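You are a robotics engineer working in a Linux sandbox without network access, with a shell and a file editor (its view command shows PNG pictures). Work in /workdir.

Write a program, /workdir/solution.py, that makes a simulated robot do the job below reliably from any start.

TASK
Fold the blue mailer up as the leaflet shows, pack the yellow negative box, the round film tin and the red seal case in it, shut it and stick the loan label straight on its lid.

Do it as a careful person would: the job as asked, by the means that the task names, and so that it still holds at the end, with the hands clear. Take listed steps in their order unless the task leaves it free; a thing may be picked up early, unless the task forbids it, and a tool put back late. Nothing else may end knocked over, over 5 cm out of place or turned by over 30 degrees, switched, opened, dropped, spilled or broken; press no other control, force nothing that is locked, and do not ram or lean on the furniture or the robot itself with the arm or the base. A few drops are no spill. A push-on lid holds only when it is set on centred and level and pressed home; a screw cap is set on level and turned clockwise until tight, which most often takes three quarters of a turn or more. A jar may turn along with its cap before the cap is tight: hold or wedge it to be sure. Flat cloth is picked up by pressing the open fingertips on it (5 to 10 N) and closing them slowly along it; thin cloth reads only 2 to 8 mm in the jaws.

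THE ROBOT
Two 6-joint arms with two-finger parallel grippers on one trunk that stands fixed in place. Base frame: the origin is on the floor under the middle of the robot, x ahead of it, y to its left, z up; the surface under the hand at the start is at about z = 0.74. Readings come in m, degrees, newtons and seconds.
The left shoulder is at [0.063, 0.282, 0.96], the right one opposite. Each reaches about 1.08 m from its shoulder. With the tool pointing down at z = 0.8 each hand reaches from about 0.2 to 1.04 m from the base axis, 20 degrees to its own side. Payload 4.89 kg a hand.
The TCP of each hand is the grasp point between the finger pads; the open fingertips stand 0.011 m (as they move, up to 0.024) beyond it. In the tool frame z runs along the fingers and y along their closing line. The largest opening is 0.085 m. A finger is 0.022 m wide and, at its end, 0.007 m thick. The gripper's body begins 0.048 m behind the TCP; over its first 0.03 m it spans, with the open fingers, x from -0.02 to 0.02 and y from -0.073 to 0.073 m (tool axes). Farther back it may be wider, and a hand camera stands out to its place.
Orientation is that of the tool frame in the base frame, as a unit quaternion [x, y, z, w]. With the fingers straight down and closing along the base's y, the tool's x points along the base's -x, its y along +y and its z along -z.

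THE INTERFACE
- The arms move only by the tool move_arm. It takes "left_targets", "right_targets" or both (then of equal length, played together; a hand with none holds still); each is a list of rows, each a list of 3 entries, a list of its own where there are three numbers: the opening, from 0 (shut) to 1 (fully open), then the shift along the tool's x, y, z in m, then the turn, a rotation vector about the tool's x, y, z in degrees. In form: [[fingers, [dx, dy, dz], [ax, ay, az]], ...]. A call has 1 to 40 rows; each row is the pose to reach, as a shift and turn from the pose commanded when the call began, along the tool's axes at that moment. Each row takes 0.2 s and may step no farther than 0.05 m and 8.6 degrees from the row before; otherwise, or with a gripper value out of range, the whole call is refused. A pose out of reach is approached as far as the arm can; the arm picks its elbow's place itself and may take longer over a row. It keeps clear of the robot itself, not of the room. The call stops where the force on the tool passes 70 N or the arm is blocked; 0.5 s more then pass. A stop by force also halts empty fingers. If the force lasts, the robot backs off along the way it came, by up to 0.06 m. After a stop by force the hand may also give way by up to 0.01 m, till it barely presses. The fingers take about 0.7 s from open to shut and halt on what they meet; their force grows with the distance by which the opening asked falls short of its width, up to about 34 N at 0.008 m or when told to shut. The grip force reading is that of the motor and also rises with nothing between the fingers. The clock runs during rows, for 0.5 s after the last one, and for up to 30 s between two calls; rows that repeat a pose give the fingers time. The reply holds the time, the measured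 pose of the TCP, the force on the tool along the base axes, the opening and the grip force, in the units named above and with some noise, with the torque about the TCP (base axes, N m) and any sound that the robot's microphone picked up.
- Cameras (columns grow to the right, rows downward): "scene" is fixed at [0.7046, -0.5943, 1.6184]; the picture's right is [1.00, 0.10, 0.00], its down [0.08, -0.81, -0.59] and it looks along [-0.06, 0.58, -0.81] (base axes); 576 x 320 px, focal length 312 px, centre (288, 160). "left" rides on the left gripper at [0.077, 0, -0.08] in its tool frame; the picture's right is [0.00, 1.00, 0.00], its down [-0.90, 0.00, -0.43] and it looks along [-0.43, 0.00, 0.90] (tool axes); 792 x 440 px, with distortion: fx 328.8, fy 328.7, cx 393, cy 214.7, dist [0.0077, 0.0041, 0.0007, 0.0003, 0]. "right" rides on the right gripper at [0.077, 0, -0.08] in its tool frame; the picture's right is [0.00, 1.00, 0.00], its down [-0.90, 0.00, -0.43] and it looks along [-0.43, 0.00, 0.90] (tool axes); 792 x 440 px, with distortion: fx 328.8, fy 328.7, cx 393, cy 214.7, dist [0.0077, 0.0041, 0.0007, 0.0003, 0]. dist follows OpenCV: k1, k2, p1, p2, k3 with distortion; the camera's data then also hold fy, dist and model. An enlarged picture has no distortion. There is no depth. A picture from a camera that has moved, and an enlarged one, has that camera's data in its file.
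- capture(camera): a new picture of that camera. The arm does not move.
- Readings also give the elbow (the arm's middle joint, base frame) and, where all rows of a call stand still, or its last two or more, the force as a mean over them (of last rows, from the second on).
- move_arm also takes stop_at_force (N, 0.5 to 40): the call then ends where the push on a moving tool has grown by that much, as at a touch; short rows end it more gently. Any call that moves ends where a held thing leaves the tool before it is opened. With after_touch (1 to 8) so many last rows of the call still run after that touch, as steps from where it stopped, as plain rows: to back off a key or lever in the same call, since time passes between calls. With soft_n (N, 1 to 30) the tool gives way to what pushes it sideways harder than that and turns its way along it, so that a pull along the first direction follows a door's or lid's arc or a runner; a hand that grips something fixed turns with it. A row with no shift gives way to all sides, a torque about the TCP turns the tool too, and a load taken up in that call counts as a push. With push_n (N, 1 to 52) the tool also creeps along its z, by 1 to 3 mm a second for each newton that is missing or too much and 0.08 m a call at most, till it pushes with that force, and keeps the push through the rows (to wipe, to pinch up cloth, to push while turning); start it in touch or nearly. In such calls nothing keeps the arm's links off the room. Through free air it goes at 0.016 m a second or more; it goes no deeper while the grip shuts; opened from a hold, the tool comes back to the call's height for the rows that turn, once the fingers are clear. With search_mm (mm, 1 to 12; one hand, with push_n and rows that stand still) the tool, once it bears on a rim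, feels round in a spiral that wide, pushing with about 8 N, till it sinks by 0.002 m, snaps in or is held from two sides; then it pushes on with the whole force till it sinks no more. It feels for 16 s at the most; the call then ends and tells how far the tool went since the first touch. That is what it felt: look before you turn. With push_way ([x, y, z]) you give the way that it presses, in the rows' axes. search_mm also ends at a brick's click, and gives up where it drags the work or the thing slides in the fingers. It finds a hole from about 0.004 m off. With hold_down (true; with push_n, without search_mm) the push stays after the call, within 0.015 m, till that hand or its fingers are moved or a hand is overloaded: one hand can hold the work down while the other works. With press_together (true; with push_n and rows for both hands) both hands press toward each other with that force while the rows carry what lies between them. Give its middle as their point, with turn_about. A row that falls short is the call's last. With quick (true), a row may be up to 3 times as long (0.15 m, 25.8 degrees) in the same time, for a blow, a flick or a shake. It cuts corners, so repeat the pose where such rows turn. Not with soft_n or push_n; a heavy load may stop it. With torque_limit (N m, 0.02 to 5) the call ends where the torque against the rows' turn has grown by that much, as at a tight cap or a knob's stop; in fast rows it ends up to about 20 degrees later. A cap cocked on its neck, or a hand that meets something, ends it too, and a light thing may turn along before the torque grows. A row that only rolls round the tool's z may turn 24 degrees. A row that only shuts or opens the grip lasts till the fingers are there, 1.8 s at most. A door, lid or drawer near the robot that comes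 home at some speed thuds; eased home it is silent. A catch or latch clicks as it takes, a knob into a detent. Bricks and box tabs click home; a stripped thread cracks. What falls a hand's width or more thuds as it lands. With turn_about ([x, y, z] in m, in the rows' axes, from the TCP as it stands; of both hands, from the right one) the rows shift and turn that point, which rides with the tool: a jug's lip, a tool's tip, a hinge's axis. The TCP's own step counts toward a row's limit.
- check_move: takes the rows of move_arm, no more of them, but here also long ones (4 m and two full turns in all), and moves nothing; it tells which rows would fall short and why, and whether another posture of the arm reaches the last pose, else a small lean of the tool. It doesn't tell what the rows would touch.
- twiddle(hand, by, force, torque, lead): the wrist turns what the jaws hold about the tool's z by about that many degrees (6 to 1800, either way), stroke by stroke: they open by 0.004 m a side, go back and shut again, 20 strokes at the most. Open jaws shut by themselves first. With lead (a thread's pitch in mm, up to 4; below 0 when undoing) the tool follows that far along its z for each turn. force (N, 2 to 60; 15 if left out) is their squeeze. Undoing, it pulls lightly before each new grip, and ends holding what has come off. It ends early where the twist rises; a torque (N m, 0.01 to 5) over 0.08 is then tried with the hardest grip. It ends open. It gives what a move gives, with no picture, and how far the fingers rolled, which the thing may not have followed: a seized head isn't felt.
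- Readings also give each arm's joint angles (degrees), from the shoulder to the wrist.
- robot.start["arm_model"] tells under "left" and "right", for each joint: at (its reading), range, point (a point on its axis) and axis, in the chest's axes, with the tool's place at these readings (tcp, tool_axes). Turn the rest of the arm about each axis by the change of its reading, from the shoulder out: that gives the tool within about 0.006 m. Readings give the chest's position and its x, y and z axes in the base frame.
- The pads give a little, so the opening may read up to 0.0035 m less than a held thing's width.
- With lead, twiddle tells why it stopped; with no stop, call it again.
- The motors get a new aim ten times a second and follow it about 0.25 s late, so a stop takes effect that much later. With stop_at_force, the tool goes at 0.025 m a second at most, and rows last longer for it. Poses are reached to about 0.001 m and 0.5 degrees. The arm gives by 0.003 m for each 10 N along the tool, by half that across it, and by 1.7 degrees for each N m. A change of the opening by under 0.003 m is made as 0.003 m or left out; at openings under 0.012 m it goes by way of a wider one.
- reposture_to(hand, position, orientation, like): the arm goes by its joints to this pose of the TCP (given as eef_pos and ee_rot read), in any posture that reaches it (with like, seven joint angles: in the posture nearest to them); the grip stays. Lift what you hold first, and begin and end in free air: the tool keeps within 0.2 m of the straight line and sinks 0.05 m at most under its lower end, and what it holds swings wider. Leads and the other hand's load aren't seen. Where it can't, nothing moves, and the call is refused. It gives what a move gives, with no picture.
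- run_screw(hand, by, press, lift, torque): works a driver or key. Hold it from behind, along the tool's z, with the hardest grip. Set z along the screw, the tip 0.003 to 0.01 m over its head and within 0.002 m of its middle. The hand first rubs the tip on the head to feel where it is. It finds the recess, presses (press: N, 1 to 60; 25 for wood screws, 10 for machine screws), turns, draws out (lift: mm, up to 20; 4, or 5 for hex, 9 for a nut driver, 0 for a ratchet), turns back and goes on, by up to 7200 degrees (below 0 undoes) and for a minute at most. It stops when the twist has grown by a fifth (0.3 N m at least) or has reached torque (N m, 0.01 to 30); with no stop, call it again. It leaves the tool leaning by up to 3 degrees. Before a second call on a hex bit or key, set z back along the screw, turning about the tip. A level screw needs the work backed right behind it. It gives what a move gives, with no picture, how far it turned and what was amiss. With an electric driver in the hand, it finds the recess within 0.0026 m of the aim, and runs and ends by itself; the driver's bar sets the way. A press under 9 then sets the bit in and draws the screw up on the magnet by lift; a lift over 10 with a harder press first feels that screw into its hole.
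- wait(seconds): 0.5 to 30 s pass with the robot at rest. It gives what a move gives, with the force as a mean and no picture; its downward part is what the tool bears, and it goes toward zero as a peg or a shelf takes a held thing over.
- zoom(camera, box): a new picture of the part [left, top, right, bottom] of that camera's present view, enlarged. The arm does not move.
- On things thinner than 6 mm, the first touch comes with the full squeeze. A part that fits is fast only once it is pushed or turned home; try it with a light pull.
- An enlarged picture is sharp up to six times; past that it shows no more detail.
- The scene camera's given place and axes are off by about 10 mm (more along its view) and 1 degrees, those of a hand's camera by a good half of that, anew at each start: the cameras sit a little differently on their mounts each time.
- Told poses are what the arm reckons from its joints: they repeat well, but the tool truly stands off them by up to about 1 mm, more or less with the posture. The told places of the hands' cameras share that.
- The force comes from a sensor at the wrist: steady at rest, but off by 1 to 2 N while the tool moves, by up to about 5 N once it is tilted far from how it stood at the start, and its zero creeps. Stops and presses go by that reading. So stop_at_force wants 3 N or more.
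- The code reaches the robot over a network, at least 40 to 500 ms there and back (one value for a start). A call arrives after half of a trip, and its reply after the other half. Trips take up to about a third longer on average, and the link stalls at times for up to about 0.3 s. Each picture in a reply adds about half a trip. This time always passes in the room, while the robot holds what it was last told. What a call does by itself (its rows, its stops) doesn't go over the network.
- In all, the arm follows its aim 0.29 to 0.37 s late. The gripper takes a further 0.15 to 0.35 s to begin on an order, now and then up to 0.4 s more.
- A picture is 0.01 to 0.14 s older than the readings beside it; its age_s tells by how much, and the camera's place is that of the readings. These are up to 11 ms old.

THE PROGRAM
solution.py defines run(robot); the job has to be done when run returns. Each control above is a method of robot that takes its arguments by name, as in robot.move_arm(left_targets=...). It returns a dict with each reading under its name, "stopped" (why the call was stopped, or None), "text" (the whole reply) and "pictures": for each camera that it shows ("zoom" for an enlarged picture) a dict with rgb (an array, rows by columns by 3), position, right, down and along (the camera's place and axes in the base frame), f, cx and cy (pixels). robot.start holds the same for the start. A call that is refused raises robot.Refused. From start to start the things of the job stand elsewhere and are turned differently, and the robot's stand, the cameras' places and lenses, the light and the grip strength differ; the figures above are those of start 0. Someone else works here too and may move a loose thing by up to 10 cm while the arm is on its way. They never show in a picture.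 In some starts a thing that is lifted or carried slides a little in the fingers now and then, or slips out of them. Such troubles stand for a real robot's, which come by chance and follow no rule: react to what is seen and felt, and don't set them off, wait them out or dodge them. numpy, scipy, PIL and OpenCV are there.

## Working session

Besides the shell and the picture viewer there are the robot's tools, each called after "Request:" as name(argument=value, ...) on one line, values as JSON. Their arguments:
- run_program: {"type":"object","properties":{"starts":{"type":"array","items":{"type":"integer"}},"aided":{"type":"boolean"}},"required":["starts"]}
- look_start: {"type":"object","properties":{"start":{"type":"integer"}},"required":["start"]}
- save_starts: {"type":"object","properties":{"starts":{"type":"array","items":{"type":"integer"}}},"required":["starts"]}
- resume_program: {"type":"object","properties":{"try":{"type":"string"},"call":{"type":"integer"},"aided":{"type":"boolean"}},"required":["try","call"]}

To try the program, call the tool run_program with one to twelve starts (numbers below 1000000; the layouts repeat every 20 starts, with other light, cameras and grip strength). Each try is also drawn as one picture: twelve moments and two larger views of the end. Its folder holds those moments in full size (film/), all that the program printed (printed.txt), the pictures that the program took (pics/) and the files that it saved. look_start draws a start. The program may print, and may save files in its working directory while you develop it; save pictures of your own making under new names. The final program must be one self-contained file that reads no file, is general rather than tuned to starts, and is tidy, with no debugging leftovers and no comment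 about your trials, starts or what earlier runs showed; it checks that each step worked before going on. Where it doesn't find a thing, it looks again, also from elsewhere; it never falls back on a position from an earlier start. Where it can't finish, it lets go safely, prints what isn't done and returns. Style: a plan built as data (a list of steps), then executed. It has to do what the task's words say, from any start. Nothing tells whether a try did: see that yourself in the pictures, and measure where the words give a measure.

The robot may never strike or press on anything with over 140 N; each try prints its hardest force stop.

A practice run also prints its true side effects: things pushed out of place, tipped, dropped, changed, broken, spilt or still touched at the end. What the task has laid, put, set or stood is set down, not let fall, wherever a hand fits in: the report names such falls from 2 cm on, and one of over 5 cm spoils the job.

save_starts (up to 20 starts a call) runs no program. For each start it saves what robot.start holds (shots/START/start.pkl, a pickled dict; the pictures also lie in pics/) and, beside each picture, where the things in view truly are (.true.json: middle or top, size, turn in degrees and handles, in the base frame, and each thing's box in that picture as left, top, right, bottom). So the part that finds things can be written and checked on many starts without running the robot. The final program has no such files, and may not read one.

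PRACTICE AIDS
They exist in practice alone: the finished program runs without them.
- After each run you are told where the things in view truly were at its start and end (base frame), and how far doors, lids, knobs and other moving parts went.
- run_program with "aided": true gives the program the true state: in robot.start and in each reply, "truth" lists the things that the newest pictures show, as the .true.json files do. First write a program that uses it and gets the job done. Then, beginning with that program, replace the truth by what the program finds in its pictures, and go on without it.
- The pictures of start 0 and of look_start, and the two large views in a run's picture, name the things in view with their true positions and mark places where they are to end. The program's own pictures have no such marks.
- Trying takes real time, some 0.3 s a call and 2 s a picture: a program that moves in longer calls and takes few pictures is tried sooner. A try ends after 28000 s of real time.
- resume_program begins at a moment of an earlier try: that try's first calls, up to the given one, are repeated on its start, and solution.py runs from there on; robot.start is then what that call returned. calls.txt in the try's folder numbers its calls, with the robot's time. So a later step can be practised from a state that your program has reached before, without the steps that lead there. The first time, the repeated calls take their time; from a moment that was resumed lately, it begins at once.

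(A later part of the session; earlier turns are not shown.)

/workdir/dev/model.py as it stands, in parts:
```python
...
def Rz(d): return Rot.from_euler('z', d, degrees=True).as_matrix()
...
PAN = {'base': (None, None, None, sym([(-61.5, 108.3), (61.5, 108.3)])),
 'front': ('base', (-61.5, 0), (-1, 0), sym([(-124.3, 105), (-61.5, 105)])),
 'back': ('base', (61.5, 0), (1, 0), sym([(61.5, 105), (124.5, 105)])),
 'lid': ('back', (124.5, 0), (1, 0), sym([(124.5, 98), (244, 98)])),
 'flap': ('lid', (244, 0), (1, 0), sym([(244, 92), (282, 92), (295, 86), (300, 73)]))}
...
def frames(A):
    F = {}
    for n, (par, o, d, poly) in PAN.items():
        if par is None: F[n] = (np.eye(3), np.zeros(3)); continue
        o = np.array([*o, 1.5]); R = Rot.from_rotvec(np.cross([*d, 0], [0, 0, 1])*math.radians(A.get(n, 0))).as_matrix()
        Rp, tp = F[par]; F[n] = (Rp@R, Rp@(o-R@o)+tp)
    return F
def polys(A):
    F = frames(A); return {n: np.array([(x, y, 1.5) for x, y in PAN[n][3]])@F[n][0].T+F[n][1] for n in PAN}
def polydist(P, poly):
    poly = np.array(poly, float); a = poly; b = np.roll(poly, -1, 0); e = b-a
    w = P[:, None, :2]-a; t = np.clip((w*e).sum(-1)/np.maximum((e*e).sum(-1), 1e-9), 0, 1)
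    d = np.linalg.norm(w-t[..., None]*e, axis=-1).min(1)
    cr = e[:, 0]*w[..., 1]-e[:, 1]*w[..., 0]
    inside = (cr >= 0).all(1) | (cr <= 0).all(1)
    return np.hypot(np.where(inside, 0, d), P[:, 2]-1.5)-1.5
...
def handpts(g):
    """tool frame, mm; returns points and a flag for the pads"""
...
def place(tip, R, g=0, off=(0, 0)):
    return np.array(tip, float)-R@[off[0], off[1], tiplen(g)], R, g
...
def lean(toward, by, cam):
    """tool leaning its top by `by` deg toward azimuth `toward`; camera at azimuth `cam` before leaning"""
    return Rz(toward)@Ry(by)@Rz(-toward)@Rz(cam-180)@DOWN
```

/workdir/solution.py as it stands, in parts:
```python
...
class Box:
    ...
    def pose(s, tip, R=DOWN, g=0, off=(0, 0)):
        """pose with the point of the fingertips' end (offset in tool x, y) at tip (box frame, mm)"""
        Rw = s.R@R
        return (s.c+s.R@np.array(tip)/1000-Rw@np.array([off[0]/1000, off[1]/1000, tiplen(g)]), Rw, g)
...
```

```bash
cd /workdir; cat dev/model.py; cat dev/rect.py; cat dev/mont.py; ls runs; cat solution.py | tail -80
```

```text
import math, pickle, numpy as np, cv2
from scipy.spatial.transform import Rotation as Rot
from scipy.spatial import cKDTree
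DOWN = np.array([[-1., 0, 0], [0, 1, 0], [0, 0, -1]])
def Rz(d): return Rot.from_euler('z', d, degrees=True).as_matrix()
def Ry(d): return Rot.from_euler('y', d, degrees=True).as_matrix()
def Rx(d): return Rot.from_euler('x', d, degrees=True).as_matrix()
def tiplen(g): return float(np.interp(g, [0, .25, .5, .75, 1], [23.6, 23.6, 22, 17.6, 10.6]))
def sym(p): return p+[(x, -y) for x, y in p[::-1]]
PAN = {'base': (None, None, None, sym([(-61.5, 108.3), (61.5, 108.3)])),
 'front': ('base', (-61.5, 0), (-1, 0), sym([(-124.3, 105), (-61.5, 105)])),
 'back': ('base', (61.5, 0), (1, 0), sym([(61.5, 105), (124.5, 105)])),
 'lid': ('back', (124.5, 0), (1, 0), sym([(124.5, 98), (244, 98)])),
 'flap': ('lid', (244, 0), (1, 0), sym([(244, 92), (282, 92), (295, 86), (300, 73)]))}
for n, s in (('L', 1), ('R', -1)):
    m = lambda p: [(x, s*y) for x, y in p]
    PAN[n+'fear'] = ('front', (0, s*104.7), (0, s), m([(-64, 104.7), (-64, 160), (-67, 162.7), (-107, 162.7), (-119.5, 138), (-122, 104.7)]))
    PAN[n+'bear'] = ('back', (0, s*104.7), (0, s), m([(64, 104.7), (64, 160), (67, 162.7), (107, 162.7), (119.5, 138), (122, 104.7)]))
    PAN[n+'outer'] = ('base', (0, s*108.3), (0, s), m([(-62.5, 108.3), (-62.5, 171.4), (62.5, 171.4), (62.5, 108.3)]))
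    PAN[n+'top'] = (n+'outer', (0, s*171.4), (0, s), m([(-58, 171.4), (-58, 178), (58, 178), (58, 171.4)]))
    PAN[n+'inner'] = (n+'top', (0, s*178), (0, s), m([(-58, 178), (-55.5, 240), (55.5, 240), (58, 178)]))
    PAN[n+'wing'] = ('lid', (0, s*97.3), (0, s), m([(127, 97.3), (129, 108), (140, 123), (157, 138), (178, 151), (218, 151), (237, 97.3)]))
def frames(A):
    F = {}
    for n, (par, o, d, poly) in PAN.items():
        if par is None: F[n] = (np.eye(3), np.zeros(3)); continue
        o = np.array([*o, 1.5]); R = Rot.from_rotvec(np.cross([*d, 0], [0, 0, 1])*math.radians(A.get(n, 0))).as_matrix()
        Rp, tp = F[par]; F[n] = (Rp@R, Rp@(o-R@o)+tp)
    return F
def polys(A):
    F = frames(A); return {n: np.array([(x, y, 1.5) for x, y in PAN[n][3]])@F[n][0].T+F[n][1] for n in PAN}
def polydist(P, poly):
    poly = np.array(poly, float); a = poly; b = np.roll(poly, -1, 0); e = b-a
    w = P[:, None, :2]-a; t = np.clip((w*e).sum(-1)/np.maximum((e*e).sum(-1), 1e-9), 0, 1)
    d = np.linalg.norm(w-t[..., None]*e, axis=-1).min(1)
    cr = e[:, 0]*w[..., 1]-e[:, 1]*w[..., 0]
    inside = (cr >= 0).all(1) | (cr <= 0).all(1)
    return np.hypot(np.where(inside, 0, d), P[:, 2]-1.5)-1.5
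def boxdist(P, A):
    F = frames(A); return {n: polydist((P-F[n][1])@F[n][0], PAN[n][3]) for n in PAN}
def prism(poly, hx, step=3):
    pts = []
    for a, b in zip(poly, poly[1:]+poly[:1]):
        n = max(1, int(math.dist(a, b)/step))
        for k in range(n):
            y, z = np.array(a)+(np.array(b)-a)*k/n
            pts += [(x, y, z) for x in np.linspace(-hx, hx, max(2, int(2*hx/step)+1))]
    return np.array(pts)
_H = {}
def handpts(g):
    """tool frame, mm; returns points and a flag for the pads"""
    g = round(g, 2)
    if g in _H: return _H[g]
    w = 42.5*g; L = tiplen(g); ky = np.interp(g, [0, .5, 1], [62, 67, 70]); kz = -np.interp(g, [0, .5, 1], [62, 76, 90])
    P, pad = [], []
    for s in (1, -1):
        p = prism([(s*w, L), (s*(w+4.5), L), (s*(w+10), L-6), (s*(w+10), L-37), (s*w, L-37)], 11, 2.5); P.append(p); pad += [True]*len(p)
        p = prism([(s*(w+10), L-37), (s*(w+31), L-45), (s*ky, kz), (s*36, -85), (s*8, -48), (s*(w+3), L-40)], 16, 4); P.append(p); pad += [False]*len(p)
    q = [prism([(-20, -48), (20, -48), (40, -75), (38, -100), (-38, -100), (-40, -75)], 20, 6)]
    q.append(np.array([(38*math.cos(a), 38*math.sin(a), -z) for a in np.linspace(0, 6.283, 24) for z in range(100, 316, 10)]))
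    q.append(prism([(-22, -83), (22, -83), (22, -120), (-22, -120)], 12, 6)+[-42, 0, 0])
    q.append(prism([(-22, -82), (22, -82), (22, -115), (-22, -115)], 17, 6)+[82, 0, 0])
    q.append(prism([(-15, -105), (15, -105), (15, -125), (-15, -125)], 14, 6)+[52, 0, 0])
    for p in q: P.append(p); pad += [False]*len(p)
    _H[g] = np.vstack(P), np.array(pad); return _H[g]
def place(tip, R, g=0, off=(0, 0)):
    return np.array(tip, float)-R@[off[0], off[1], tiplen(g)], R, g
def hand(pose):
    p, R, g = pose; P, pad = handpts(g); return P@R.T+p, pad
ARM = pickle.load(open('/workdir/shots/0/start.pkl', 'rb'))['arm_model']
J = [0, 1, 3, 4, 5, 6]
def fk(h, q):
    m = ARM[h]; R = np.eye(3); t = np.array([0, 0, .96]); pts = []; ax = []
    for j, a in zip(J, q):
        o = np.array(m['point'][j]); w = np.array(m['axis'][j]); w = w/np.linalg.norm(w)
        pts.append(R@o+t); ax.append(R@w)
        Rj = Rot.from_rotvec(w*math.radians(a-m['at'][j])).as_matrix(); t = R@(o-Rj@o)+t; R = R@Rj
    return R@m['tcp']+t, R@np.array(m['tool_axes']).T, np.array(pts), np.array(ax)
def ik(h, p, R, q=None):
    q = np.array([ARM[h]['at'][j] for j in J] if q is None else q, float)
    for it in range(150):
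        p0, R0, pts, ax = fk(h, q); e = np.r_[p-p0, 0.3*Rot.from_matrix(R@R0.T).as_rotvec()]
        if np.linalg.norm(e) < 1e-4: break
        Jm = np.vstack([np.cross(ax, p0-pts).T, 0.3*ax.T]); d = np.degrees(np.linalg.solve(Jm.T@Jm+1e-4*np.eye(6), Jm.T@e))
        q += d*min(1, 8/abs(d).max()); q[2] = max(q[2], 2)
    return q, np.linalg.norm(e)
def links(h, q):
    p, R, pts, ax = fk(h, q); n = ax[1]*np.sign(ax[1]@(pts[2]-pts[1]))
    w1 = pts[3]; w2 = pts[4]; w3 = p-R[:, 2]*.242; el = pts[2]
    return [(pts[1], el-n*.133, .058), (el-n*.16, el+n*.06, .06), (el, w1, .045), (w1+n*.045, w2-n*.02, .042), (w2-(w3-w2)*.65, w3, .042)]
def linkpts(h, q):
    return np.array([(*(a+(b-a)*t), r) for a, b, r in links(h, q) for t in np.linspace(0, 1, 14)])
def report(tag, A, c=(0.6, 0, 0), q0={}, **H):
    """clearances (mm): hand to panels (pads apart), table, other hand; joint angles"""
    out = [tag]; W = {}; Q = {}; Rw = Rz(c[2]); o = np.array([c[0], c[1], .74])
    for h, pose in H.items():
        P, pad = hand(pose); D = boxdist(P, A)
        body = sorted((d[~pad].min(), n) for n, d in D.items())[:2]; pads = sorted((d[pad].min(), n) for n, d in D.items())[:2]
        q, e = ik(h, o+Rw@pose[0]/1000, Rw@pose[1], q0.get(h)); Q[h] = q; L = linkpts(h, q); L = np.c_[(L[:, :3]-o)@Rw*1000, L[:, 3]*1000]
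        W[h] = np.vstack([np.c_[P, 0*P[:, 0]], L]); la = min((d-L[:, 3]).min() for d in boxdist(L[:, :3], A).values())
        f = lambda v: ' '.join('%s %.0f' % (n, d) for d, n in v)
        out.append('%s: pad[%s] body[%s] z %.0f arm %.0f q %s%s' % (h[0], f(pads), f(body), P[~pad, 2].min(), la, q.round().astype(int).tolist(), ' UNREACH %.3f' % e if e > 1e-3 else ''))
    if len(W) == 2:
        a, b = W['left'], W['right']; hb = b[:, 3] == 0
        d1 = (cKDTree(b[hb, :3]).query(a[:, :3])[0]-a[:, 3]).min()
        d2 = (np.linalg.norm(a[:, None, :3]-b[None, ~hb, :3], axis=-1)-a[:, None, 3]-b[None, ~hb, 3]).min()
        out.append('gap %.0f' % min(d1, d2))
    print(' | '.join(out)); return Q
def draw(A, H, S=1.3):
    ims = []
    for U, V, u0, v0 in (((1, 0, 0), (0, 0, -1), 170, 330), ((0, -1, 0), (0, 0, -1), 250, 330), ((0, -1, 0), (-1, 0, 0), 250, 200)):
        im = np.full((int(340*S), int(500*S) if u0 == 250 else int(420*S), 3), 255, np.uint8); pr = lambda P: np.int32(np.c_[P@U+u0, P@V+v0]*S)
        for pose, col in zip(H, ((0, 0, 220), (0, 150, 0))):
            for u, v in pr(hand(pose)[0]): cv2.circle(im, (int(u), int(v)), 0, col)
        for P in polys(A).values(): cv2.polylines(im, [pr(P)], True, (255, 60, 0), 1)
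        ims.append(im)
    return np.hstack(ims)
def lean(toward, by, cam):
    """tool leaning its top by `by` deg toward azimuth `toward`; camera at azimuth `cam` before leaning"""
    return Rz(toward)@Ry(by)@Rz(-toward)@Rz(cam-180)@DOWN
import json,cv2,numpy as np
def loadpic(f):
    d=json.load(open(f[:-4]+'.json')); d['rgb']=cv2.imread(f)[:,:,::-1].copy(); return d
def proj(pic,P):
    P=np.asarray(P,float)-np.array(pic['position'])
    z=P@np.array(pic['along']); x=P@np.array(pic['right'])/z; y=P@np.array(pic['down'])/z
    if 'dist' in pic:
        k1,k2,p1,p2,k3=pic['dist']; r2=x*x+y*y; s=1+k1*r2+k2*r2*r2+k3*r2**3
        x,y=x*s+2*p1*x*y+p2*(r2+2*x*x), y*s+p1*(r2+2*y*y)+2*p2*x*y
    return np.stack([pic['cx']+pic['f']*x,pic['cy']+pic.get('fy',pic['f'])*y],-1)
def rect(pic,c,yaw,z,xr,yr,res):
    X,Y=np.meshgrid(np.arange(xr[1],xr[0],-res),np.arange(yr[1],yr[0],-res),indexing='ij')
    a=np.radians(yaw)
    P=np.stack([c[0]+X*np.cos(a)-Y*np.sin(a),c[1]+X*np.sin(a)+Y*np.cos(a),z+0*X],-1)
    uv=proj(pic,P).astype(np.float32)
    return cv2.remap(pic['rgb'],uv[...,0],uv[...,1],cv2.INTER_LINEAR)
import sys,cv2,numpy as np,os
def mont(files,out,cols=2,rot=False,scale=1.0,label=True):
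    ims=[]
    for f in files:
        im=cv2.imread(f)
        if rot: im=im[::-1,::-1].copy()
        if scale!=1: im=cv2.resize(im,None,fx=scale,fy=scale,interpolation=cv2.INTER_AREA if scale<1 else cv2.INTER_CUBIC)
        if label: cv2.putText(im,os.path.basename(f)[:-4],(4,16),0,0.5,(0,255,255),1)
        ims.append(im)
    H=max(i.shape[0] for i in ims);W=max(i.shape[1] for i in ims)
    ims=[cv2.copyMakeBorder(i,0,H-i.shape[0],0,W-i.shape[1],0) for i in ims]
    while len(ims)%cols: ims.append(np.zeros_like(ims[0]))
    cv2.imwrite(out,np.vstack([np.hstack(ims[r:r+cols]) for r in range(0,len(ims),cols)]))
if __name__=='__main__':
    a=sys.argv[1:]
    rot='-r' in a; a=[x for x in a if x!='-r']
    mont(a[3:],a[0],int(a[1]),rot,float(a[2]))
002_start0
003_start0
004_start6
005_start6
006_start6
007_start6
008_start6
009_start19
010_start6
    def __init__(s, r):
        T = truth(r); m = T['blue mailer']
        s.set(m['centre'][:2], m['yaw']+90)
    def set(s, c, yaw):
        s.c = np.array([c[0], c[1], 0.74]); s.yaw = yaw; s.R = Rz(yaw)
    def pose(s, tip, R=DOWN, g=0, off=(0, 0)):
        """pose with the point of the fingertips' end (offset in tool x, y) at tip (box frame, mm)"""
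        Rw = s.R@R
        return (s.c+s.R@np.array(tip)/1000-Rw@np.array([off[0]/1000, off[1]/1000, tiplen(g)]), Rw, g)
    def tip(s, pose, off=(0, 0)):
        p, R = pose[:2]; g = pose[2] if len(pose) > 2 else 0
        return s.R.T@(p+R@np.array([off[0]/1000, off[1]/1000, tiplen(g)])-s.c)*1000
def state(robot, tag, cam='scene'):
    r = robot.capture(camera=cam); T = truth(r); m = T.get('blue mailer', {})
    print(tag, m.get('centre'), m.get('yaw'), m.get('tilt'), {k: v for k, v in angles(r).items() if abs(v) > 0.9})
    return r
def zoomat(robot, P, size=0.25):
    pic = robot.start['pictures']['scene']
    d = np.array(P)-pic['position']; z = d@pic['along']
    u = pic['cx']+pic['f']*(d@pic['right'])/z; v = pic['cy']+pic['f']*(d@pic['down'])/z; w = pic['f']*size/z
    return robot.zoom(camera='scene', box=[max(0, int(u-w)), max(0, int(v-w*.555)), min(576, int(u+w)), min(320, int(v+w*.555))])
def hold(rig, h, N=12, n=8):
    R = rig.cmd[h][1]
    r = rig.go(**{h: [rig.cmd[h]]*n}, push_n=N, push_way=(R.T@[0, 0, -1]).tolist(), hold_down=True)
    print('hold', h, rig.force(h))
def ang(robot, cam='scene'): return {k: v for k, v in angles(robot.capture(camera=cam)).items() if abs(v) > 0.9}
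def run(robot):
    rig = Rig(robot); B = Box(robot.start)
    RL = Rx(-35)@DOWN; Y = 30
    RR = Ry(-6)@Rz(-90)@DOWN
    def dohold(X, Y, N):
        rig.go(left=B.pose([X,Y,40], RL)); rig.go(left=B.pose([X,Y,10], RL), settle=1)
        rig.go(left=B.pose([X,Y,-5], RL), stop_at_force=4, step=0.002)
        hold(rig, 'left', N)
    rig.go(left=B.pose([45,Y,60], RL), right=B.pose([-40,-60,60]))
    dohold(45, Y, 30)
    # friction of the tip on the table and on the board
    for P in ([-160,-60], [-100,-20]):
        rig.go(right=B.pose(P+[30])); rig.go(right=B.pose(P+[8]), settle=2); f0 = rig.force('right')
        rig.go(right=B.pose(P+[-5]), stop_at_force=4, step=0.002); t = B.tip(rig.meas('right'))
        rig.go(right=B.pose(t-[0,0,2]), settle=2)
        for d in (3, 6, 10):
            rig.go(right=B.pose(t+[d,0,-2]), step=0.001); print('slide', B.R.T@(rig.force('right')-f0), B.tip(rig.meas('right'))-t)
        rig.go(right=B.pose(P+[30]))
    # pad on the edge
    def lift(x0, z0, Rr, hx, pre, angs, P):
        for a in angs:
            c, s_ = math.cos(math.radians(a)), math.sin(math.radians(a))
            rig.go(right=P(x0+Rr-(Rr-pre)*c, z0+(Rr-pre)*s_), step=0.0015, settle=2)
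            F = -B.R.T@(rig.force('right')-f0); print(a, F, end=' | ')
            if np.linalg.norm(F) < 1.5 and a > 4: break
        print(ang(robot))
    sg = 1 if (RR@[0,1,0])[0] < 0 else -1
    off = (0, sg*42.6)
    P = lambda x, z: B.pose([x, Y, z], RR, 1, off)
    rig.go(right=P(-131, 40)); rig.go(right=P(-131, 8), settle=3); f0 = rig.force('right')
    rig.go(right=P(-131, -5), stop_at_force=4, step=0.002); z0 = B.tip(rig.meas('right')+(1,), off)[2]+0.3
    rig.go(right=P(-131, z0), settle=1)
    rig.go(right=P(-115, z0), stop_at_force=4, step=0.001); t = B.tip(rig.meas('right')+(1,), off); print('edge', t)
    zoomat(robot, B.c)
    lift(t[0], z0, 62.8, 0, 4.5, (0,3,6,9,12,15,18,21,24,27,30,35), P)
    zoomat(robot, B.c)
    rig.go(right=P(-140, 60)); print('rest', ang(robot))
    # right side wall, closed fingers
    rig.go(right=B.pose([-20,-252,100], Rz(90)@DOWN))
    dohold(0, -40, 25)
    P = lambda y, z: B.pose([0, y, z], Rz(90)@DOWN, 0, (-11, 0))
    rig.go(right=P(-247, 40)); rig.go(right=P(-247, 8), settle=3); f0 = rig.force('right')
    rig.go(right=P(-247, -5), stop_at_force=4, step=0.002); z0 = B.tip(rig.meas('right'), (-11, 0))[2]+0.3
    rig.go(right=P(-247, z0), settle=1)
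    rig.go(right=P(-230, z0), stop_at_force=4, step=0.001); t = B.tip(rig.meas('right'), (-11, 0)); print('edge', t)
    lift(t[1], z0, 132, 0, 3, (0,3,6,9,12,15,18,21,24,27,30,35), P)
    zoomat(robot, B.c)
    rig.go(right=P(-250, 100)); print('rest', ang(robot))
    # portraits of the right gripper
    rig.go(left=B.pose([0,100,200], RL))
    rig.go(left=([0.62,0.12,1.0], Rz(-90)@Ry(-64.5)@DOWN, 1), right=([0.62,-0.2,0.90], DOWN, 0))
    robot.capture(camera='left')
    for g in (0, 0.5, 1):
        rig.go(right=([0.62,-0.2,0.90], Rz(90)@DOWN, g), settle=5); robot.capture(camera='left')
```

View /workdir/start0/pics/000_scene.png

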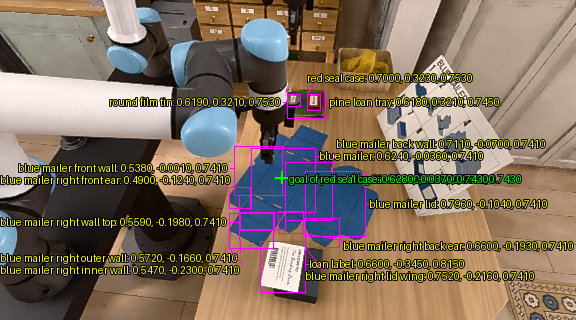

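```bash
cd /workdir; ls -lt view | head -40; ls runs/010_start6; cat runs/010_start6/printed.txt
```

```text
total 12232
-rw-r--r-- 1 agent agent 1886856 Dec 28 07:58 a.png
-rw-r--r-- 1 agent agent 1988123 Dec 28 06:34 c.png
-rw-r--r-- 1 agent agent 1942748 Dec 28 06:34 b.png
-rw-r--r-- 1 agent agent 3387043 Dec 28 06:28 scenes1.png
-rw-r--r-- 1 agent agent 3310086 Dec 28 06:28 scenes0.png
calls.txt
film
film.png
pics
printed.txt
solution.py
hold left [-7.8  1.3 30.3]
slide [-3.1 -0.4  4.2] [ 2.   0.4 -0.1]
slide [-3.3 -0.2  4.1] [ 4.5  0.3 -0.2]
slide [-3.3  0.5  4.6] [ 8.9  0.4 -0. ]
slide [-3.5  0.6  6.2] [2.4 0.3 0.1]
slide [-3.7  0.4  6.2] [ 4.7  0.5 -0.1]
slide [-4.6  0.3  6.7] [9.1 0.3 0.1]
edge [-124.1   30.     0.7]
0 [ 8.2 -0.1 -0.2] | 3 [ 7.2 -0.7  1.1] | 6 [ 6.7 -0.9  1.7] | 9 [9.7 0.4 1.6] | 12 [7.4 0.7 2.1] | 15 [8.3 1.5 2.5] | 18 [9.  0.5 2.9] | 21 [9.3 0.3 2.8] | 24 [ 0.6 -0.1  0.9] | {'front wall': 1.7}
rest {'front wall': 1.7}
hold left [-4.4  0.7 25.7]
edge [  -0.6 -229.5    3.3]
0 [-0.3  0.1  0.3] | 3 [-0.   0.1  1.4] | 6 [-0.4  0.2  1.2] | {'front wall': 1.8}
rest {'front wall': 1.8}
```

```bash
cd /workdir; cat > dev/lay.py <<'E'
import json,glob,sys,numpy as np,cv2
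sys.path.insert(0,'dev')
from model import *
def lay(k):
    T={}
    for f in glob.glob(f'shots/{k}/pics/*.true.json'):
        d=json.load(open(f))
        for t in (d if isinstance(d,list) else d['things']): T[t['name']]=t
    return T
if __name__=='__main__':
  ims=[]
  for k in range(20):
    T=lay(k); m=T['blue mailer']; im=np.full((230,300,3),255,np.uint8)
    pr=lambda P:np.int32(np.c_[150-P[:,1]*.22,290-P[:,0]*.22-20])
    c=np.array(m['centre'][:2])*1000; yaw=m['yaw']+90
    for P in polys({}).values(): cv2.polylines(im,[pr((P@Rz(yaw).T)[:,:2]+c)],True,(255,60,0),1)
    s='%2d box %4.0f %4.0f %4.0f'%(k,*c,yaw)
    for n,col in (('pine loan tray',(0,150,0)),('label feeder',(0,0,0)),('loan label',(0,0,255))):
        if n in T:
            t=T[n]; a,b=np.array(t['size'][:2])*500; q=np.array([[a,b,0],[a,-b,0],[-a,-b,0],[-a,b,0]])@Rz(t['yaw']).T
            cv2.polylines(im,[pr(q[:,:2]+np.array(t['centre'][:2])*1000)],True,col,1); s+=' | %s %4.0f %4.0f %4.0f'%(n[-6:],*np.array(t['centre'][:2])*1000,t['yaw'])
    for x in (400,600,800): cv2.line(im,(0,int(270-x*.22)),(8,int(270-x*.22)),(0,0,0))
    cv2.putText(im,str(k),(10,20),0,.6,(0,0,0)); cv2.rectangle(im,(0,0),(299,229),(180,180,180)); ims.append(im); print(s)
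  cv2.imwrite('view/a.png',np.vstack([np.hstack(ims[i:i+5]) for i in range(0,20,5)]))
E
python3 dev/lay.py
```

```text
 0 box  624  -36  -22 | n tray  618  321   92 |  label  660 -345  -94
 1 box  696   64   37 | n tray  690  395  -90 | feeder  775 -293  -84 |  label  739 -297  -84
 2 box  551  -99  -19 | n tray  590  245  -90 |  label  625 -392 -126
 3 box  468   39  -11 | n tray  540  395  -90 |  label  574 -287  -91
 4 box  612   18   30 | n tray  590  345  -90 |  label  579 -391  -71
 5 box  672    7  -17 | n tray  718  389   54 | feeder  774 -331  -88 |  label  737 -332  -88
 6 box  654  -52   -4 | n tray  640  295  -90 |  label  679 -428  -93
 7 box  617  -91   26 | n tray  640  295  -90 | feeder  691 -426  -78 |  label  655 -434  -78
 8 box  539  -15  -21 | n tray  590  345  -90 |  label  619 -337  -83
 9 box  568  -66  -41 | n tray  506  351  -31 |  label  582 -382  -94
10 box  623    6   -6 |  label  730 -295  -63
11 box  552  132  -32 | n tray  516  463   11 |  label  592 -265  -97
12 box  455    9   -8 |  label  564 -357  -93
13 box  656  -49  -20 | n tray  690  345  -90 |  label  704 -366  -89
14 box  561  -51  -48 | n tray  540  245  -90 | feeder  592 -463  -84 |  label  555 -467  -84
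15 box  566  -48  -12 | n tray  628  276  -92 |  label  536 -405  -94
16 box  681 -129   16 | n tray  740  245  -90 |  label  720 -472 -103
17 box  647    0   11 | n tray  690  345  -90 |  label  711 -365  -76
18 box  524  107   13 | n tray  555  451   77 |  label  574 -291  -65
19 box  661   99   -8 | n tray  669  490    7 | feeder  710 -233  -74 |  label  674 -244  -74
```

View /workdir/view/a.png

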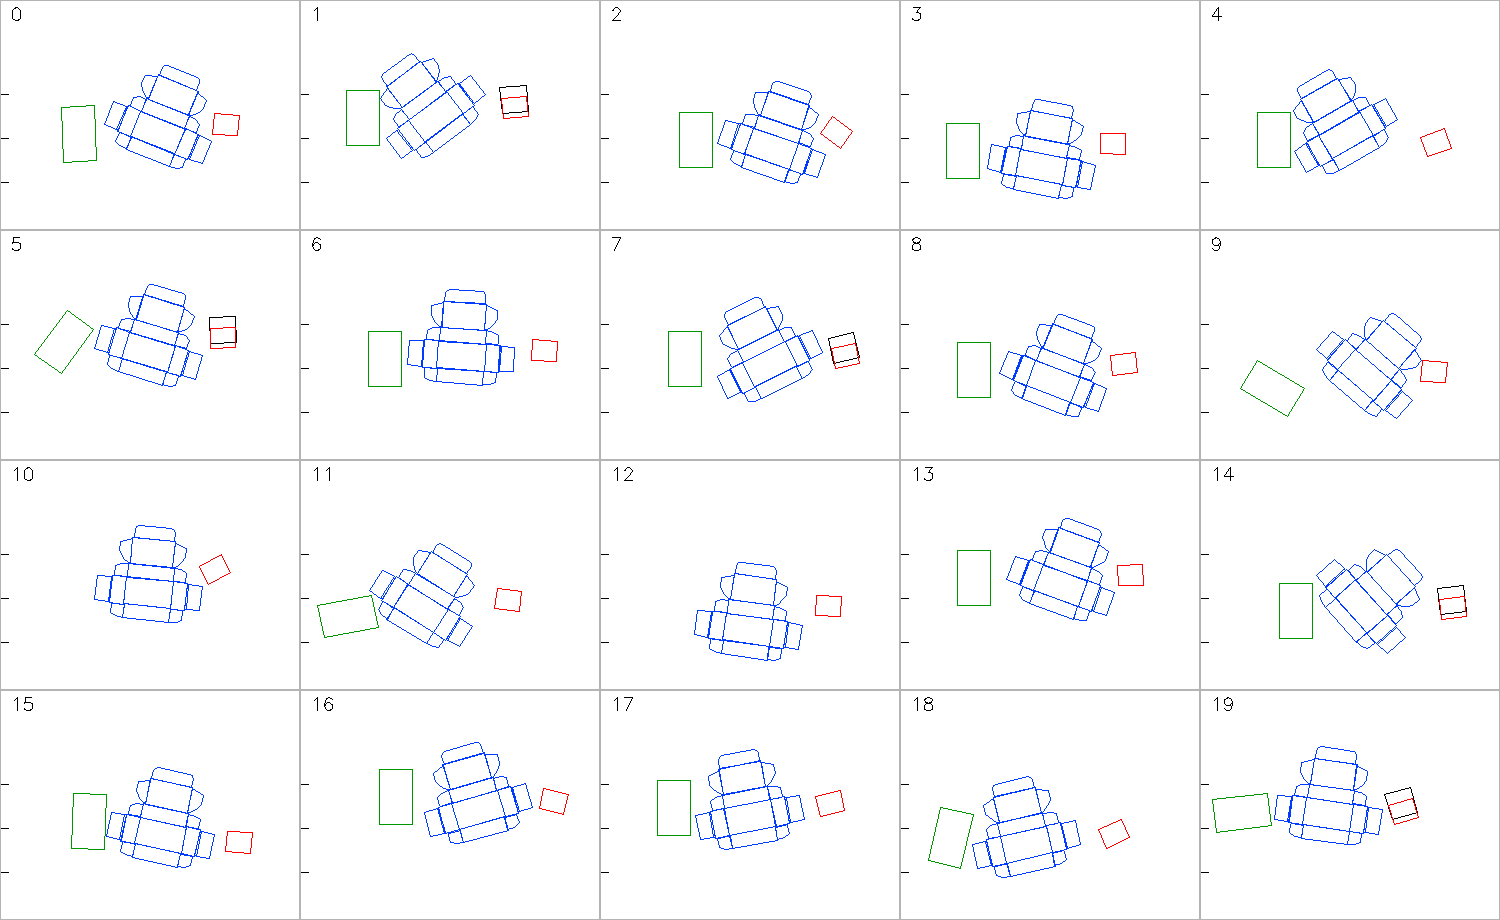

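```bash
cd /workdir
cat > dev/srch.py <<'E'
import sys; sys.path.insert(0,'/workdir/dev')
from model import *
_S={}
def sparse(g):
    g=round(g,1)
    if g not in _S:
        P,pad=handpts(g); k=np.unique(np.round(P/np.where(pad,5,9)[:,None]).astype(int)+pad[:,None]*1000,axis=0,return_index=True)[1]; _S[g]=P[k],pad[k]
    return _S[g]
def hp(pose):
    p,R,g=pose; P,pad=sparse(g); return P@R.T+p,pad
def clear(pose,A,touch=(),only=None):
    """least clearance of the hand to the panels; pads may touch those named"""
    P,pad=hp(pose); F=frames(A); best=(P[~pad,2].min()+10,'table')
    for n in (only or PAN):
        Q=P[~pad] if n in touch else P
        d=polydist((Q-F[n][1])@F[n][0],PAN[n][3]).min()
        if n=='base' : d+=10
        if d<best[0]: best=(d,n)
    return best
def gap(a,b): return cKDTree(hp(a)[0]).query(hp(b)[0])[0].min()
def corners(g):
    w=42.5*g; return np.array([(x,s*(w+y),z) for x in(-11,11) for s in(-1,1) for y,z in((0,0),(4.5,0),(10,-6))])
def against(pt,R,n,g=0):
    """fingertip centre over pt, backed off along n (outward normal) till it only touches"""
    n=np.array(n,float); h=(corners(g)@R.T@-n).max(); return place(np.array(pt)+n*h,R,g)
def face(A,name,X,Y,side=-1):
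    R,t=frames(A)[name]; return R@[X,Y,1.5+1.5*side]+t,R[:,2]*side
E
cat > /tmp/s1.py <<'E'
import sys; sys.path.insert(0,'/workdir/dev')
from srch import *
res=[]
only=['back','lid','flap','Lwing','Lbear']
for X,Y in ((-40,0),(-40,40),(-40,70),(-10,40),(-10,70)):
  out=[]
  for tw in (90,110,130,150,180):
    for by in (30,40,50):
      for cam in range(0,360,45):
        p=against((X,Y,3),lean(tw,by,cam),(0,0,1)); th=90
        while th<150 and clear(p,dict(back=th+5,lid=10),('base',),only)[0]>8: th+=5
        out.append((th,-by,tw,cam))
  out.sort(reverse=True); print(X,Y,out[:6],[o for o in out if o[1]==-40][:3],[o for o in out if o[1]==-30][:3])
E
time python3 /tmp/s1.py
```

```text
-40 0 [(130, -50, 180, 270), (130, -50, 180, 225), (130, -50, 180, 180), (130, -50, 180, 135), (130, -50, 180, 90), (125, -40, 180, 270)] [(125, -40, 180, 270), (125, -40, 180, 225), (125, -40, 180, 180)] [(120, -30, 180, 270), (120, -30, 180, 90), (115, -30, 180, 225)]
-40 40 [(130, -50, 180, 270), (130, -50, 180, 225), (130, -50, 180, 180), (130, -50, 180, 135), (130, -50, 180, 90), (125, -40, 180, 270)] [(125, -40, 180, 270), (125, -40, 180, 225), (125, -40, 180, 180)] [(120, -30, 180, 270), (120, -30, 180, 90), (115, -30, 180, 225)]
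-40 70 [(130, -50, 180, 270), (130, -50, 180, 225), (130, -50, 180, 180), (130, -50, 180, 135), (130, -50, 180, 90), (130, -50, 180, 45)] [(125, -40, 180, 270), (125, -40, 180, 225), (125, -40, 180, 180)] [(120, -30, 180, 270), (120, -30, 180, 90), (115, -30, 180, 225)]
-10 40 [(125, -50, 180, 180), (120, -50, 180, 270), (120, -50, 180, 225), (120, -50, 180, 135), (120, -50, 180, 90), (120, -50, 150, 225)] [(115, -40, 180, 270), (115, -40, 180, 225), (115, -40, 180, 180)] [(110, -30, 180, 270), (110, -30, 180, 225), (110, -30, 180, 180)]
-10 70 [(125, -50, 180, 180), (120, -50, 180, 270), (120, -50, 180, 225), (120, -50, 180, 135), (120, -50, 180, 90), (120, -50, 150, 225)] [(115, -40, 180, 270), (115, -40, 180, 225), (115, -40, 180, 180)] [(110, -30, 180, 270), (110, -30, 180, 225), (110, -30, 180, 180)]
real	0m26.883s
user	0m25.876s
sys	0m0.236s
```

```bash
cd /workdir; cat > dev/core.py <<'E'
import json, math, pickle
from collections import namedtuple
import numpy as np
import cv2
from scipy.spatial.transform import Rotation as Rot
np.set_printoptions(precision=1, suppress=True, linewidth=200)

HANDS = ('left', 'right')
UP = np.array([0., 0, 1])
DOWN = np.diag([-1., 1, -1])
Pose = namedtuple('Pose', 'p R g')
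def vec(*a): return np.array(a, float)
def Rx(d): return Rot.from_euler('x', d, degrees=True).as_matrix()
def Ry(d): return Rot.from_euler('y', d, degrees=True).as_matrix()
def Rz(d): return Rot.from_euler('z', d, degrees=True).as_matrix()
def cos(d): return math.cos(math.radians(d))
def sin(d): return math.sin(math.radians(d))
def lean(toward=0, by=0, camera=180): return Rz(toward)@Ry(by)@Rz(camera-180-toward)@DOWN
def tiplen(g): return float(np.interp(g, [0, .25, .5, .75, 1], [23.6, 23.6, 22, 17.6, 10.6]))
def corners(g): return np.array([(x, s*(42.5*g+y), z) for x in (-11, 11) for s in (-1, 1) for y, z in ((0, 0), (4.5, 0), (10, -6))])
def tip_at(pt, R, g=0, off=(0, 0)): return Pose(np.array(pt, float)-R@[off[0], off[1], tiplen(g)], R, g)
def against(pt, R, n=UP, g=0):
    n = np.array(n, float); return tip_at(np.array(pt)+n*(corners(g)@R.T@-n).max(), R, g)
def shifted(pose, d, g=None): return Pose(pose.p+d, pose.R, pose.g if g is None else g)

class Frame:
    def __init__(s, x, y, yaw, z=740.): s.o = vec(x, y, z); s.yaw = yaw; s.R = Rz(yaw)
    def __call__(s, a):
        if isinstance(a, Pose): return Pose(s.o+s.R@a.p, s.R@a.R, a.g)
        if isinstance(a, list): return [s(b) for b in a]
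        return s.o+np.asarray(a)@s.R.T
    def local(s, a):
        if isinstance(a, Pose): return Pose(s.R.T@(a.p-s.o), s.R.T@a.R, a.g)
        return (np.asarray(a)-s.o)@s.R
def tip_of(pose, off=(0, 0)): return pose.p+pose.R@[off[0], off[1], tiplen(pose.g)]

class Rig:
    def __init__(s, robot):
        s.robot = robot; s.last = robot.start if 'left_eef_pos' in robot.start else robot.wait(seconds=0.5); s.cmd = {}
        for h in HANDS: s.cmd[h] = s.measured(h, min(1.0, round(s.last[h+'_width']/.085, 2)))
    def measured(s, h, g=None):
        return Pose(1000*np.array(s.last[h+'_eef_pos']), Rot.from_quat(s.last[h+'_ee_rot']).as_matrix(), s.cmd[h].g if g is None else g)
    def force(s, h): return np.array(s.last[h+'_wrist_force'])
    def width(s, h): return 1000*s.last[h+'_width']
    def sync(s, h): s.cmd[h] = s.measured(h)
    def rows(s, paths, step, turn):
        prev = {h: s.cmd[h] for h in paths}; out = {h: [] for h in paths}
        for i in range(max(map(len, paths.values()))):
            aim = {h: v[min(i, len(v)-1)] for h, v in paths.items()}
            spin = {h: Rot.from_matrix(prev[h].R.T@aim[h].R).as_rotvec() for h in paths}
            n = max(1, *(math.ceil(max(np.linalg.norm(aim[h].p-prev[h].p)/step, np.degrees(np.linalg.norm(spin[h]))/turn)-1e-6) for h in paths))
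            for h in paths:
                a, b = prev[h], aim[h]
                out[h] += [Pose(a.p+(b.p-a.p)*k/n, a.R@Rot.from_rotvec(spin[h]*k/n).as_matrix(), b.g) for k in range(1, n+1)]
            prev = aim
        return out
    def relative(s, h, rows):
        p0, R0, _ = s.cmd[h]
        return [[float(g), (R0.T@(p-p0)/1000).tolist(), Rot.from_matrix(R0.T@R).as_rotvec(degrees=True).tolist()] for p, R, g in rows]
    def check(s, **kw):
        return s.robot.check_move(**{h+'_targets': s.relative(h, v if isinstance(v, list) else [v]) for h, v in kw.items()})['text']
    def go(s, step=40, turn=7.5, settle=0, free=False, **kw):
        paths = {h: kw.pop(h) for h in HANDS if h in kw}
        rows = s.rows({h: v if isinstance(v, list) else [v] for h, v in paths.items()}, step, turn)
        for v in rows.values(): v += [v[-1]]*(settle+free)
        while any(rows.values()):
            n = 1
            while n < min(40, *map(len, rows.values())) and all(Rot.from_matrix(s.cmd[h].R.T@v[n].R).magnitude() < 2.8 for h, v in rows.items()): n += 1
            s.last = r = s.robot.move_arm(**{h+'_targets': s.relative(h, v[:n]) for h, v in rows.items()}, **kw)
            cut = bool(r['stopped']) or 'out of reach' in r['text'] or 'stopped in row' in r['text']
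            for h, v in rows.items():
                s.cmd[h] = v[n-1]
                if cut or 'push_n' in kw: s.sync(h)
            if cut:
                if r['stopped'] or 'out of reach' in r['text']: print('!!', r['stopped'], [l[:200] for l in r['text'].split('\n') if 'reach' in l])
                return False
            rows = {h: v[n:] for h, v in rows.items()}
        if free:
            for h in paths:
                e = s.measured(h).p-s.cmd[h].p
                if np.linalg.norm(e) > 1.5: print('   sync', h, e)
                s.sync(h)
        return True
    def touch(s, h, d, force=4, step=2):
        return not s.go(**{h: shifted(s.cmd[h], d)}, step=step, stop_at_force=force)
    def bear(s, h, N, n=8):
        s.go(**{h: [s.cmd[h]]*n}, push_n=N, push_way=(s.cmd[h].R.T@-UP).tolist(), hold_down=True)
    def by(s, h, d, **kw): return s.go(**{h: shifted(s.cmd[h], d)}, **kw)

def truth(r): return {t['name']: t for t in r.get('truth', [])}
def angles(r): return {n.replace('blue mailer ', '').replace('right ','R').replace('left ','L').replace(' wall','').replace(' ',''): t['now'] for n, t in sorted(truth(r).items()) if 'now' in t}
def true_frame(r):
    m = truth(r)['blue mailer']; return Frame(m['centre'][0]*1000, m['centre'][1]*1000, (m['yaw']+90+180) % 360-180)
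def zoomat(robot, P, size=260):
    pic = robot.capture(camera='scene')['pictures']['scene'] if not hasattr(robot, '_sc') else robot._sc
    robot._sc = pic
    d = np.array(P)/1000-pic['position']; z = d@pic['along']
    u = pic['cx']+pic['f']*(d@pic['right'])/z; v = pic['cy']+pic['f']*(d@pic['down'])/z; w = pic['f']*size/1000/z
    return robot.zoom(camera='scene', box=[max(0, int(u-w)), max(0, int(v-w*.555)), min(576, int(u+w)), min(320, int(v+w*.555))])
def state(robot, tag, cam='scene'):
    r = robot.capture(camera=cam); m = truth(r).get('blue mailer', {})
    print(tag, np.array(m.get('centre', [0]))*1000, m.get('yaw', -90)+90, m.get('tilt'), ' '.join('%s %.0f' % kv for kv in angles(r).items() if abs(kv[1]) > 0.9))
    return r
E
cat > dev/walls.py <<'E'
def hold(rig, B, h, X, Y, R, N=30, g=0, above=45):
    rig.go(**{h: B([against((X, Y, above), R, g=g), against((X, Y, 9), R, g=g)])}, free=True)
    rig.touch(h, -14*UP); rig.bear(h, N)
def release(rig, h, up=25):
    rig.by(h, (up+10)*UP, step=12, free=True)
def drag(robot, rig, B, to):
    spots = {'left': (vec(90, 135, 3), lean(90, 15)), 'right': (vec(90, -135, 3), lean(-90, 15))}
    rig.go(**{h: B([against(p+80*UP, R), against(p+7*UP, R)]) for h, (p, R) in spots.items()}, free=True)
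    at = {}
    for h in HANDS:
        rig.touch(h, -14*UP); at[h] = B.local(rig.measured(h))
    rig.go(**{h: B(shifted(at[h], -3.5*UP)) for h in HANDS}, settle=1); print('drag F', rig.force('left'), rig.force('right'))
    way = [Frame(*(B.o+(to.o-B.o)*t)[:2], B.yaw+(to.yaw-B.yaw)*t) for t in np.linspace(0, 1, 9)[1:]]
    rig.go(**{h: [F(shifted(at[h], -3.5*UP)) for F in way] for h in HANDS}, step=10, settle=1); print('drag F', rig.force('left'), rig.force('right'))
    rig.go(**{h: to(shifted(at[h], 60*UP)) for h in HANDS}, free=True)
def pry(robot, rig, B, h, edge, out, R, path, gap=8):
    """edge: point of the free edge on the table; out: its outward normal; path: offsets of the fingertip from there"""
    rig.go(**{h: B([against(edge+out*gap+40*UP, R, out), against(edge+out*gap+6*UP, R, out)])}, free=True)
    t = rig.touch(h, -11*UP); z = B.local(rig.measured(h)).p[2]
    rig.by(h, 0.5*UP+(rig.measured(h).p-rig.cmd[h].p), settle=1); f0 = rig.force(h)
    t2 = rig.touch(h, B.R@-out*(gap+8), step=1)
    at = B.local(rig.measured(h)); print('pry', t, t2, 'z', z-tiplen(0), 'edge err', at.p-against(edge, R, out).p, 'F', B.R.T@(rig.force(h)-f0))
    for part in path:
        rig.go(**{h: B([shifted(at, d) for d in part])}, step=3); print('   ', B.R.T@(rig.force(h)-f0), end='')
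    print()
    return at
def chain(th, r, bend=1):
    """the back wall at th, a point r along the board from its crease: (X, Z), direction"""
    ps = th+bend*min(th, 16)*max(r-63, 0)/r; a = min(r, 63)
    return vec(61.5+a*cos(th)+(r-a)*cos(ps), 0, 1.5+a*sin(th)+(r-a)*sin(ps)), ps
def back_wall(robot, rig, B):
    hold(rig, B, 'left', -40, -10, lean(165, 40, 150))
    print('hold', rig.force('left'))
    R = lean(0, 0, 180-19); out = vec(cos(19), -sin(19), 0); edge = vec(229.5, -118.5, 0); r = 168
    arc = lambda th, pre: chain(th, r)[0]-chain(0, r)[0]-pre*(out*cos(chain(th, r)[1])+UP*sin(chain(th, r)[1]))
    at = pry(robot, rig, B, 'right', edge, out, R, [[arc(t, 3) for t in ts] for ts in ((0,), (2, 4, 6, 8, 10), (13, 16, 19), (22, 25, 28))])
    state(robot, 'pried')
    rig.go(right=B([shifted(at, vec(15, 0, arc(28, 0)[2])), shifted(at, vec(15, 0, 30)), shifted(at, vec(12, 0, 3))]), free=True)
    state(robot, 'rest')
    rig.touch('right', B.R@-out*30, step=1); print('edge', B.local(rig.measured('right')).p-at.p)
    low = vec(0, 0, -18)
    for ts in ((6, 10, 15, 20), (25, 30, 35, 40), (50, 60, 70)):
        rig.go(right=B([shifted(at, arc(t, 0)+low-4*out) for t in ts]), step=6); print('   ', B.R.T@rig.force('right'), end='')
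    state(robot, '70')
    def push(th, r, Y, R, bend=1):
        P, ps = chain(th, r, bend); n = vec(sin(ps), 0, -cos(ps)); return against(P+1.5*n+[0, Y, 0], R, n)
    R2 = lean(0, 15, 225)
    rig.go(right=B([push(80, 150, -115, R), push(90, 145, -110, R), push(100, 140, -105, R), push(110, 130, -100, R2), push(120, 120, -90, R2)]), step=15)
    print(B.R.T@rig.force('right')); state(robot, '120'); zoomat(robot, B.o)
    rig.by('left', 12*UP, step=6); rig.go(left=B(tip_at((-170, 60, 60), lean(150, 30, 150))), free=True)
    state(robot, 'let go')
    for th, r in ((127, 100), (130, 75), (135, 58), (142, 56), (148, 56), (153, 56), (158, 56)):
        rig.go(right=B(push(th, r, -60, R2)), step=5); print(th, B.R.T@rig.force('right'), end=' '); state(robot, '')
    zoomat(robot, B.o)
    rig.go(right=B([push(th, 56, -60, R2) for th in (140, 125, 110, 100)]+[tip_at((140, -150, 100), R2)]), step=10)
    state(robot, 'back done')
E
cat dev/core.py dev/walls.py - > solution.py <<'E'
def run(robot):
    rig = Rig(robot); B = true_frame(robot.start)
    drag(robot, rig, B, Frame(610, -50, 0))
    B = true_frame(state(robot, 'dragged'))
    rig.go(left=B(tip_at((-20, 40, 100), lean(165, 30, 150))), right=B(tip_at((200, -130, 80), DOWN)))
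    back_wall(robot, rig, B)
E
```

```text
(no output)
```

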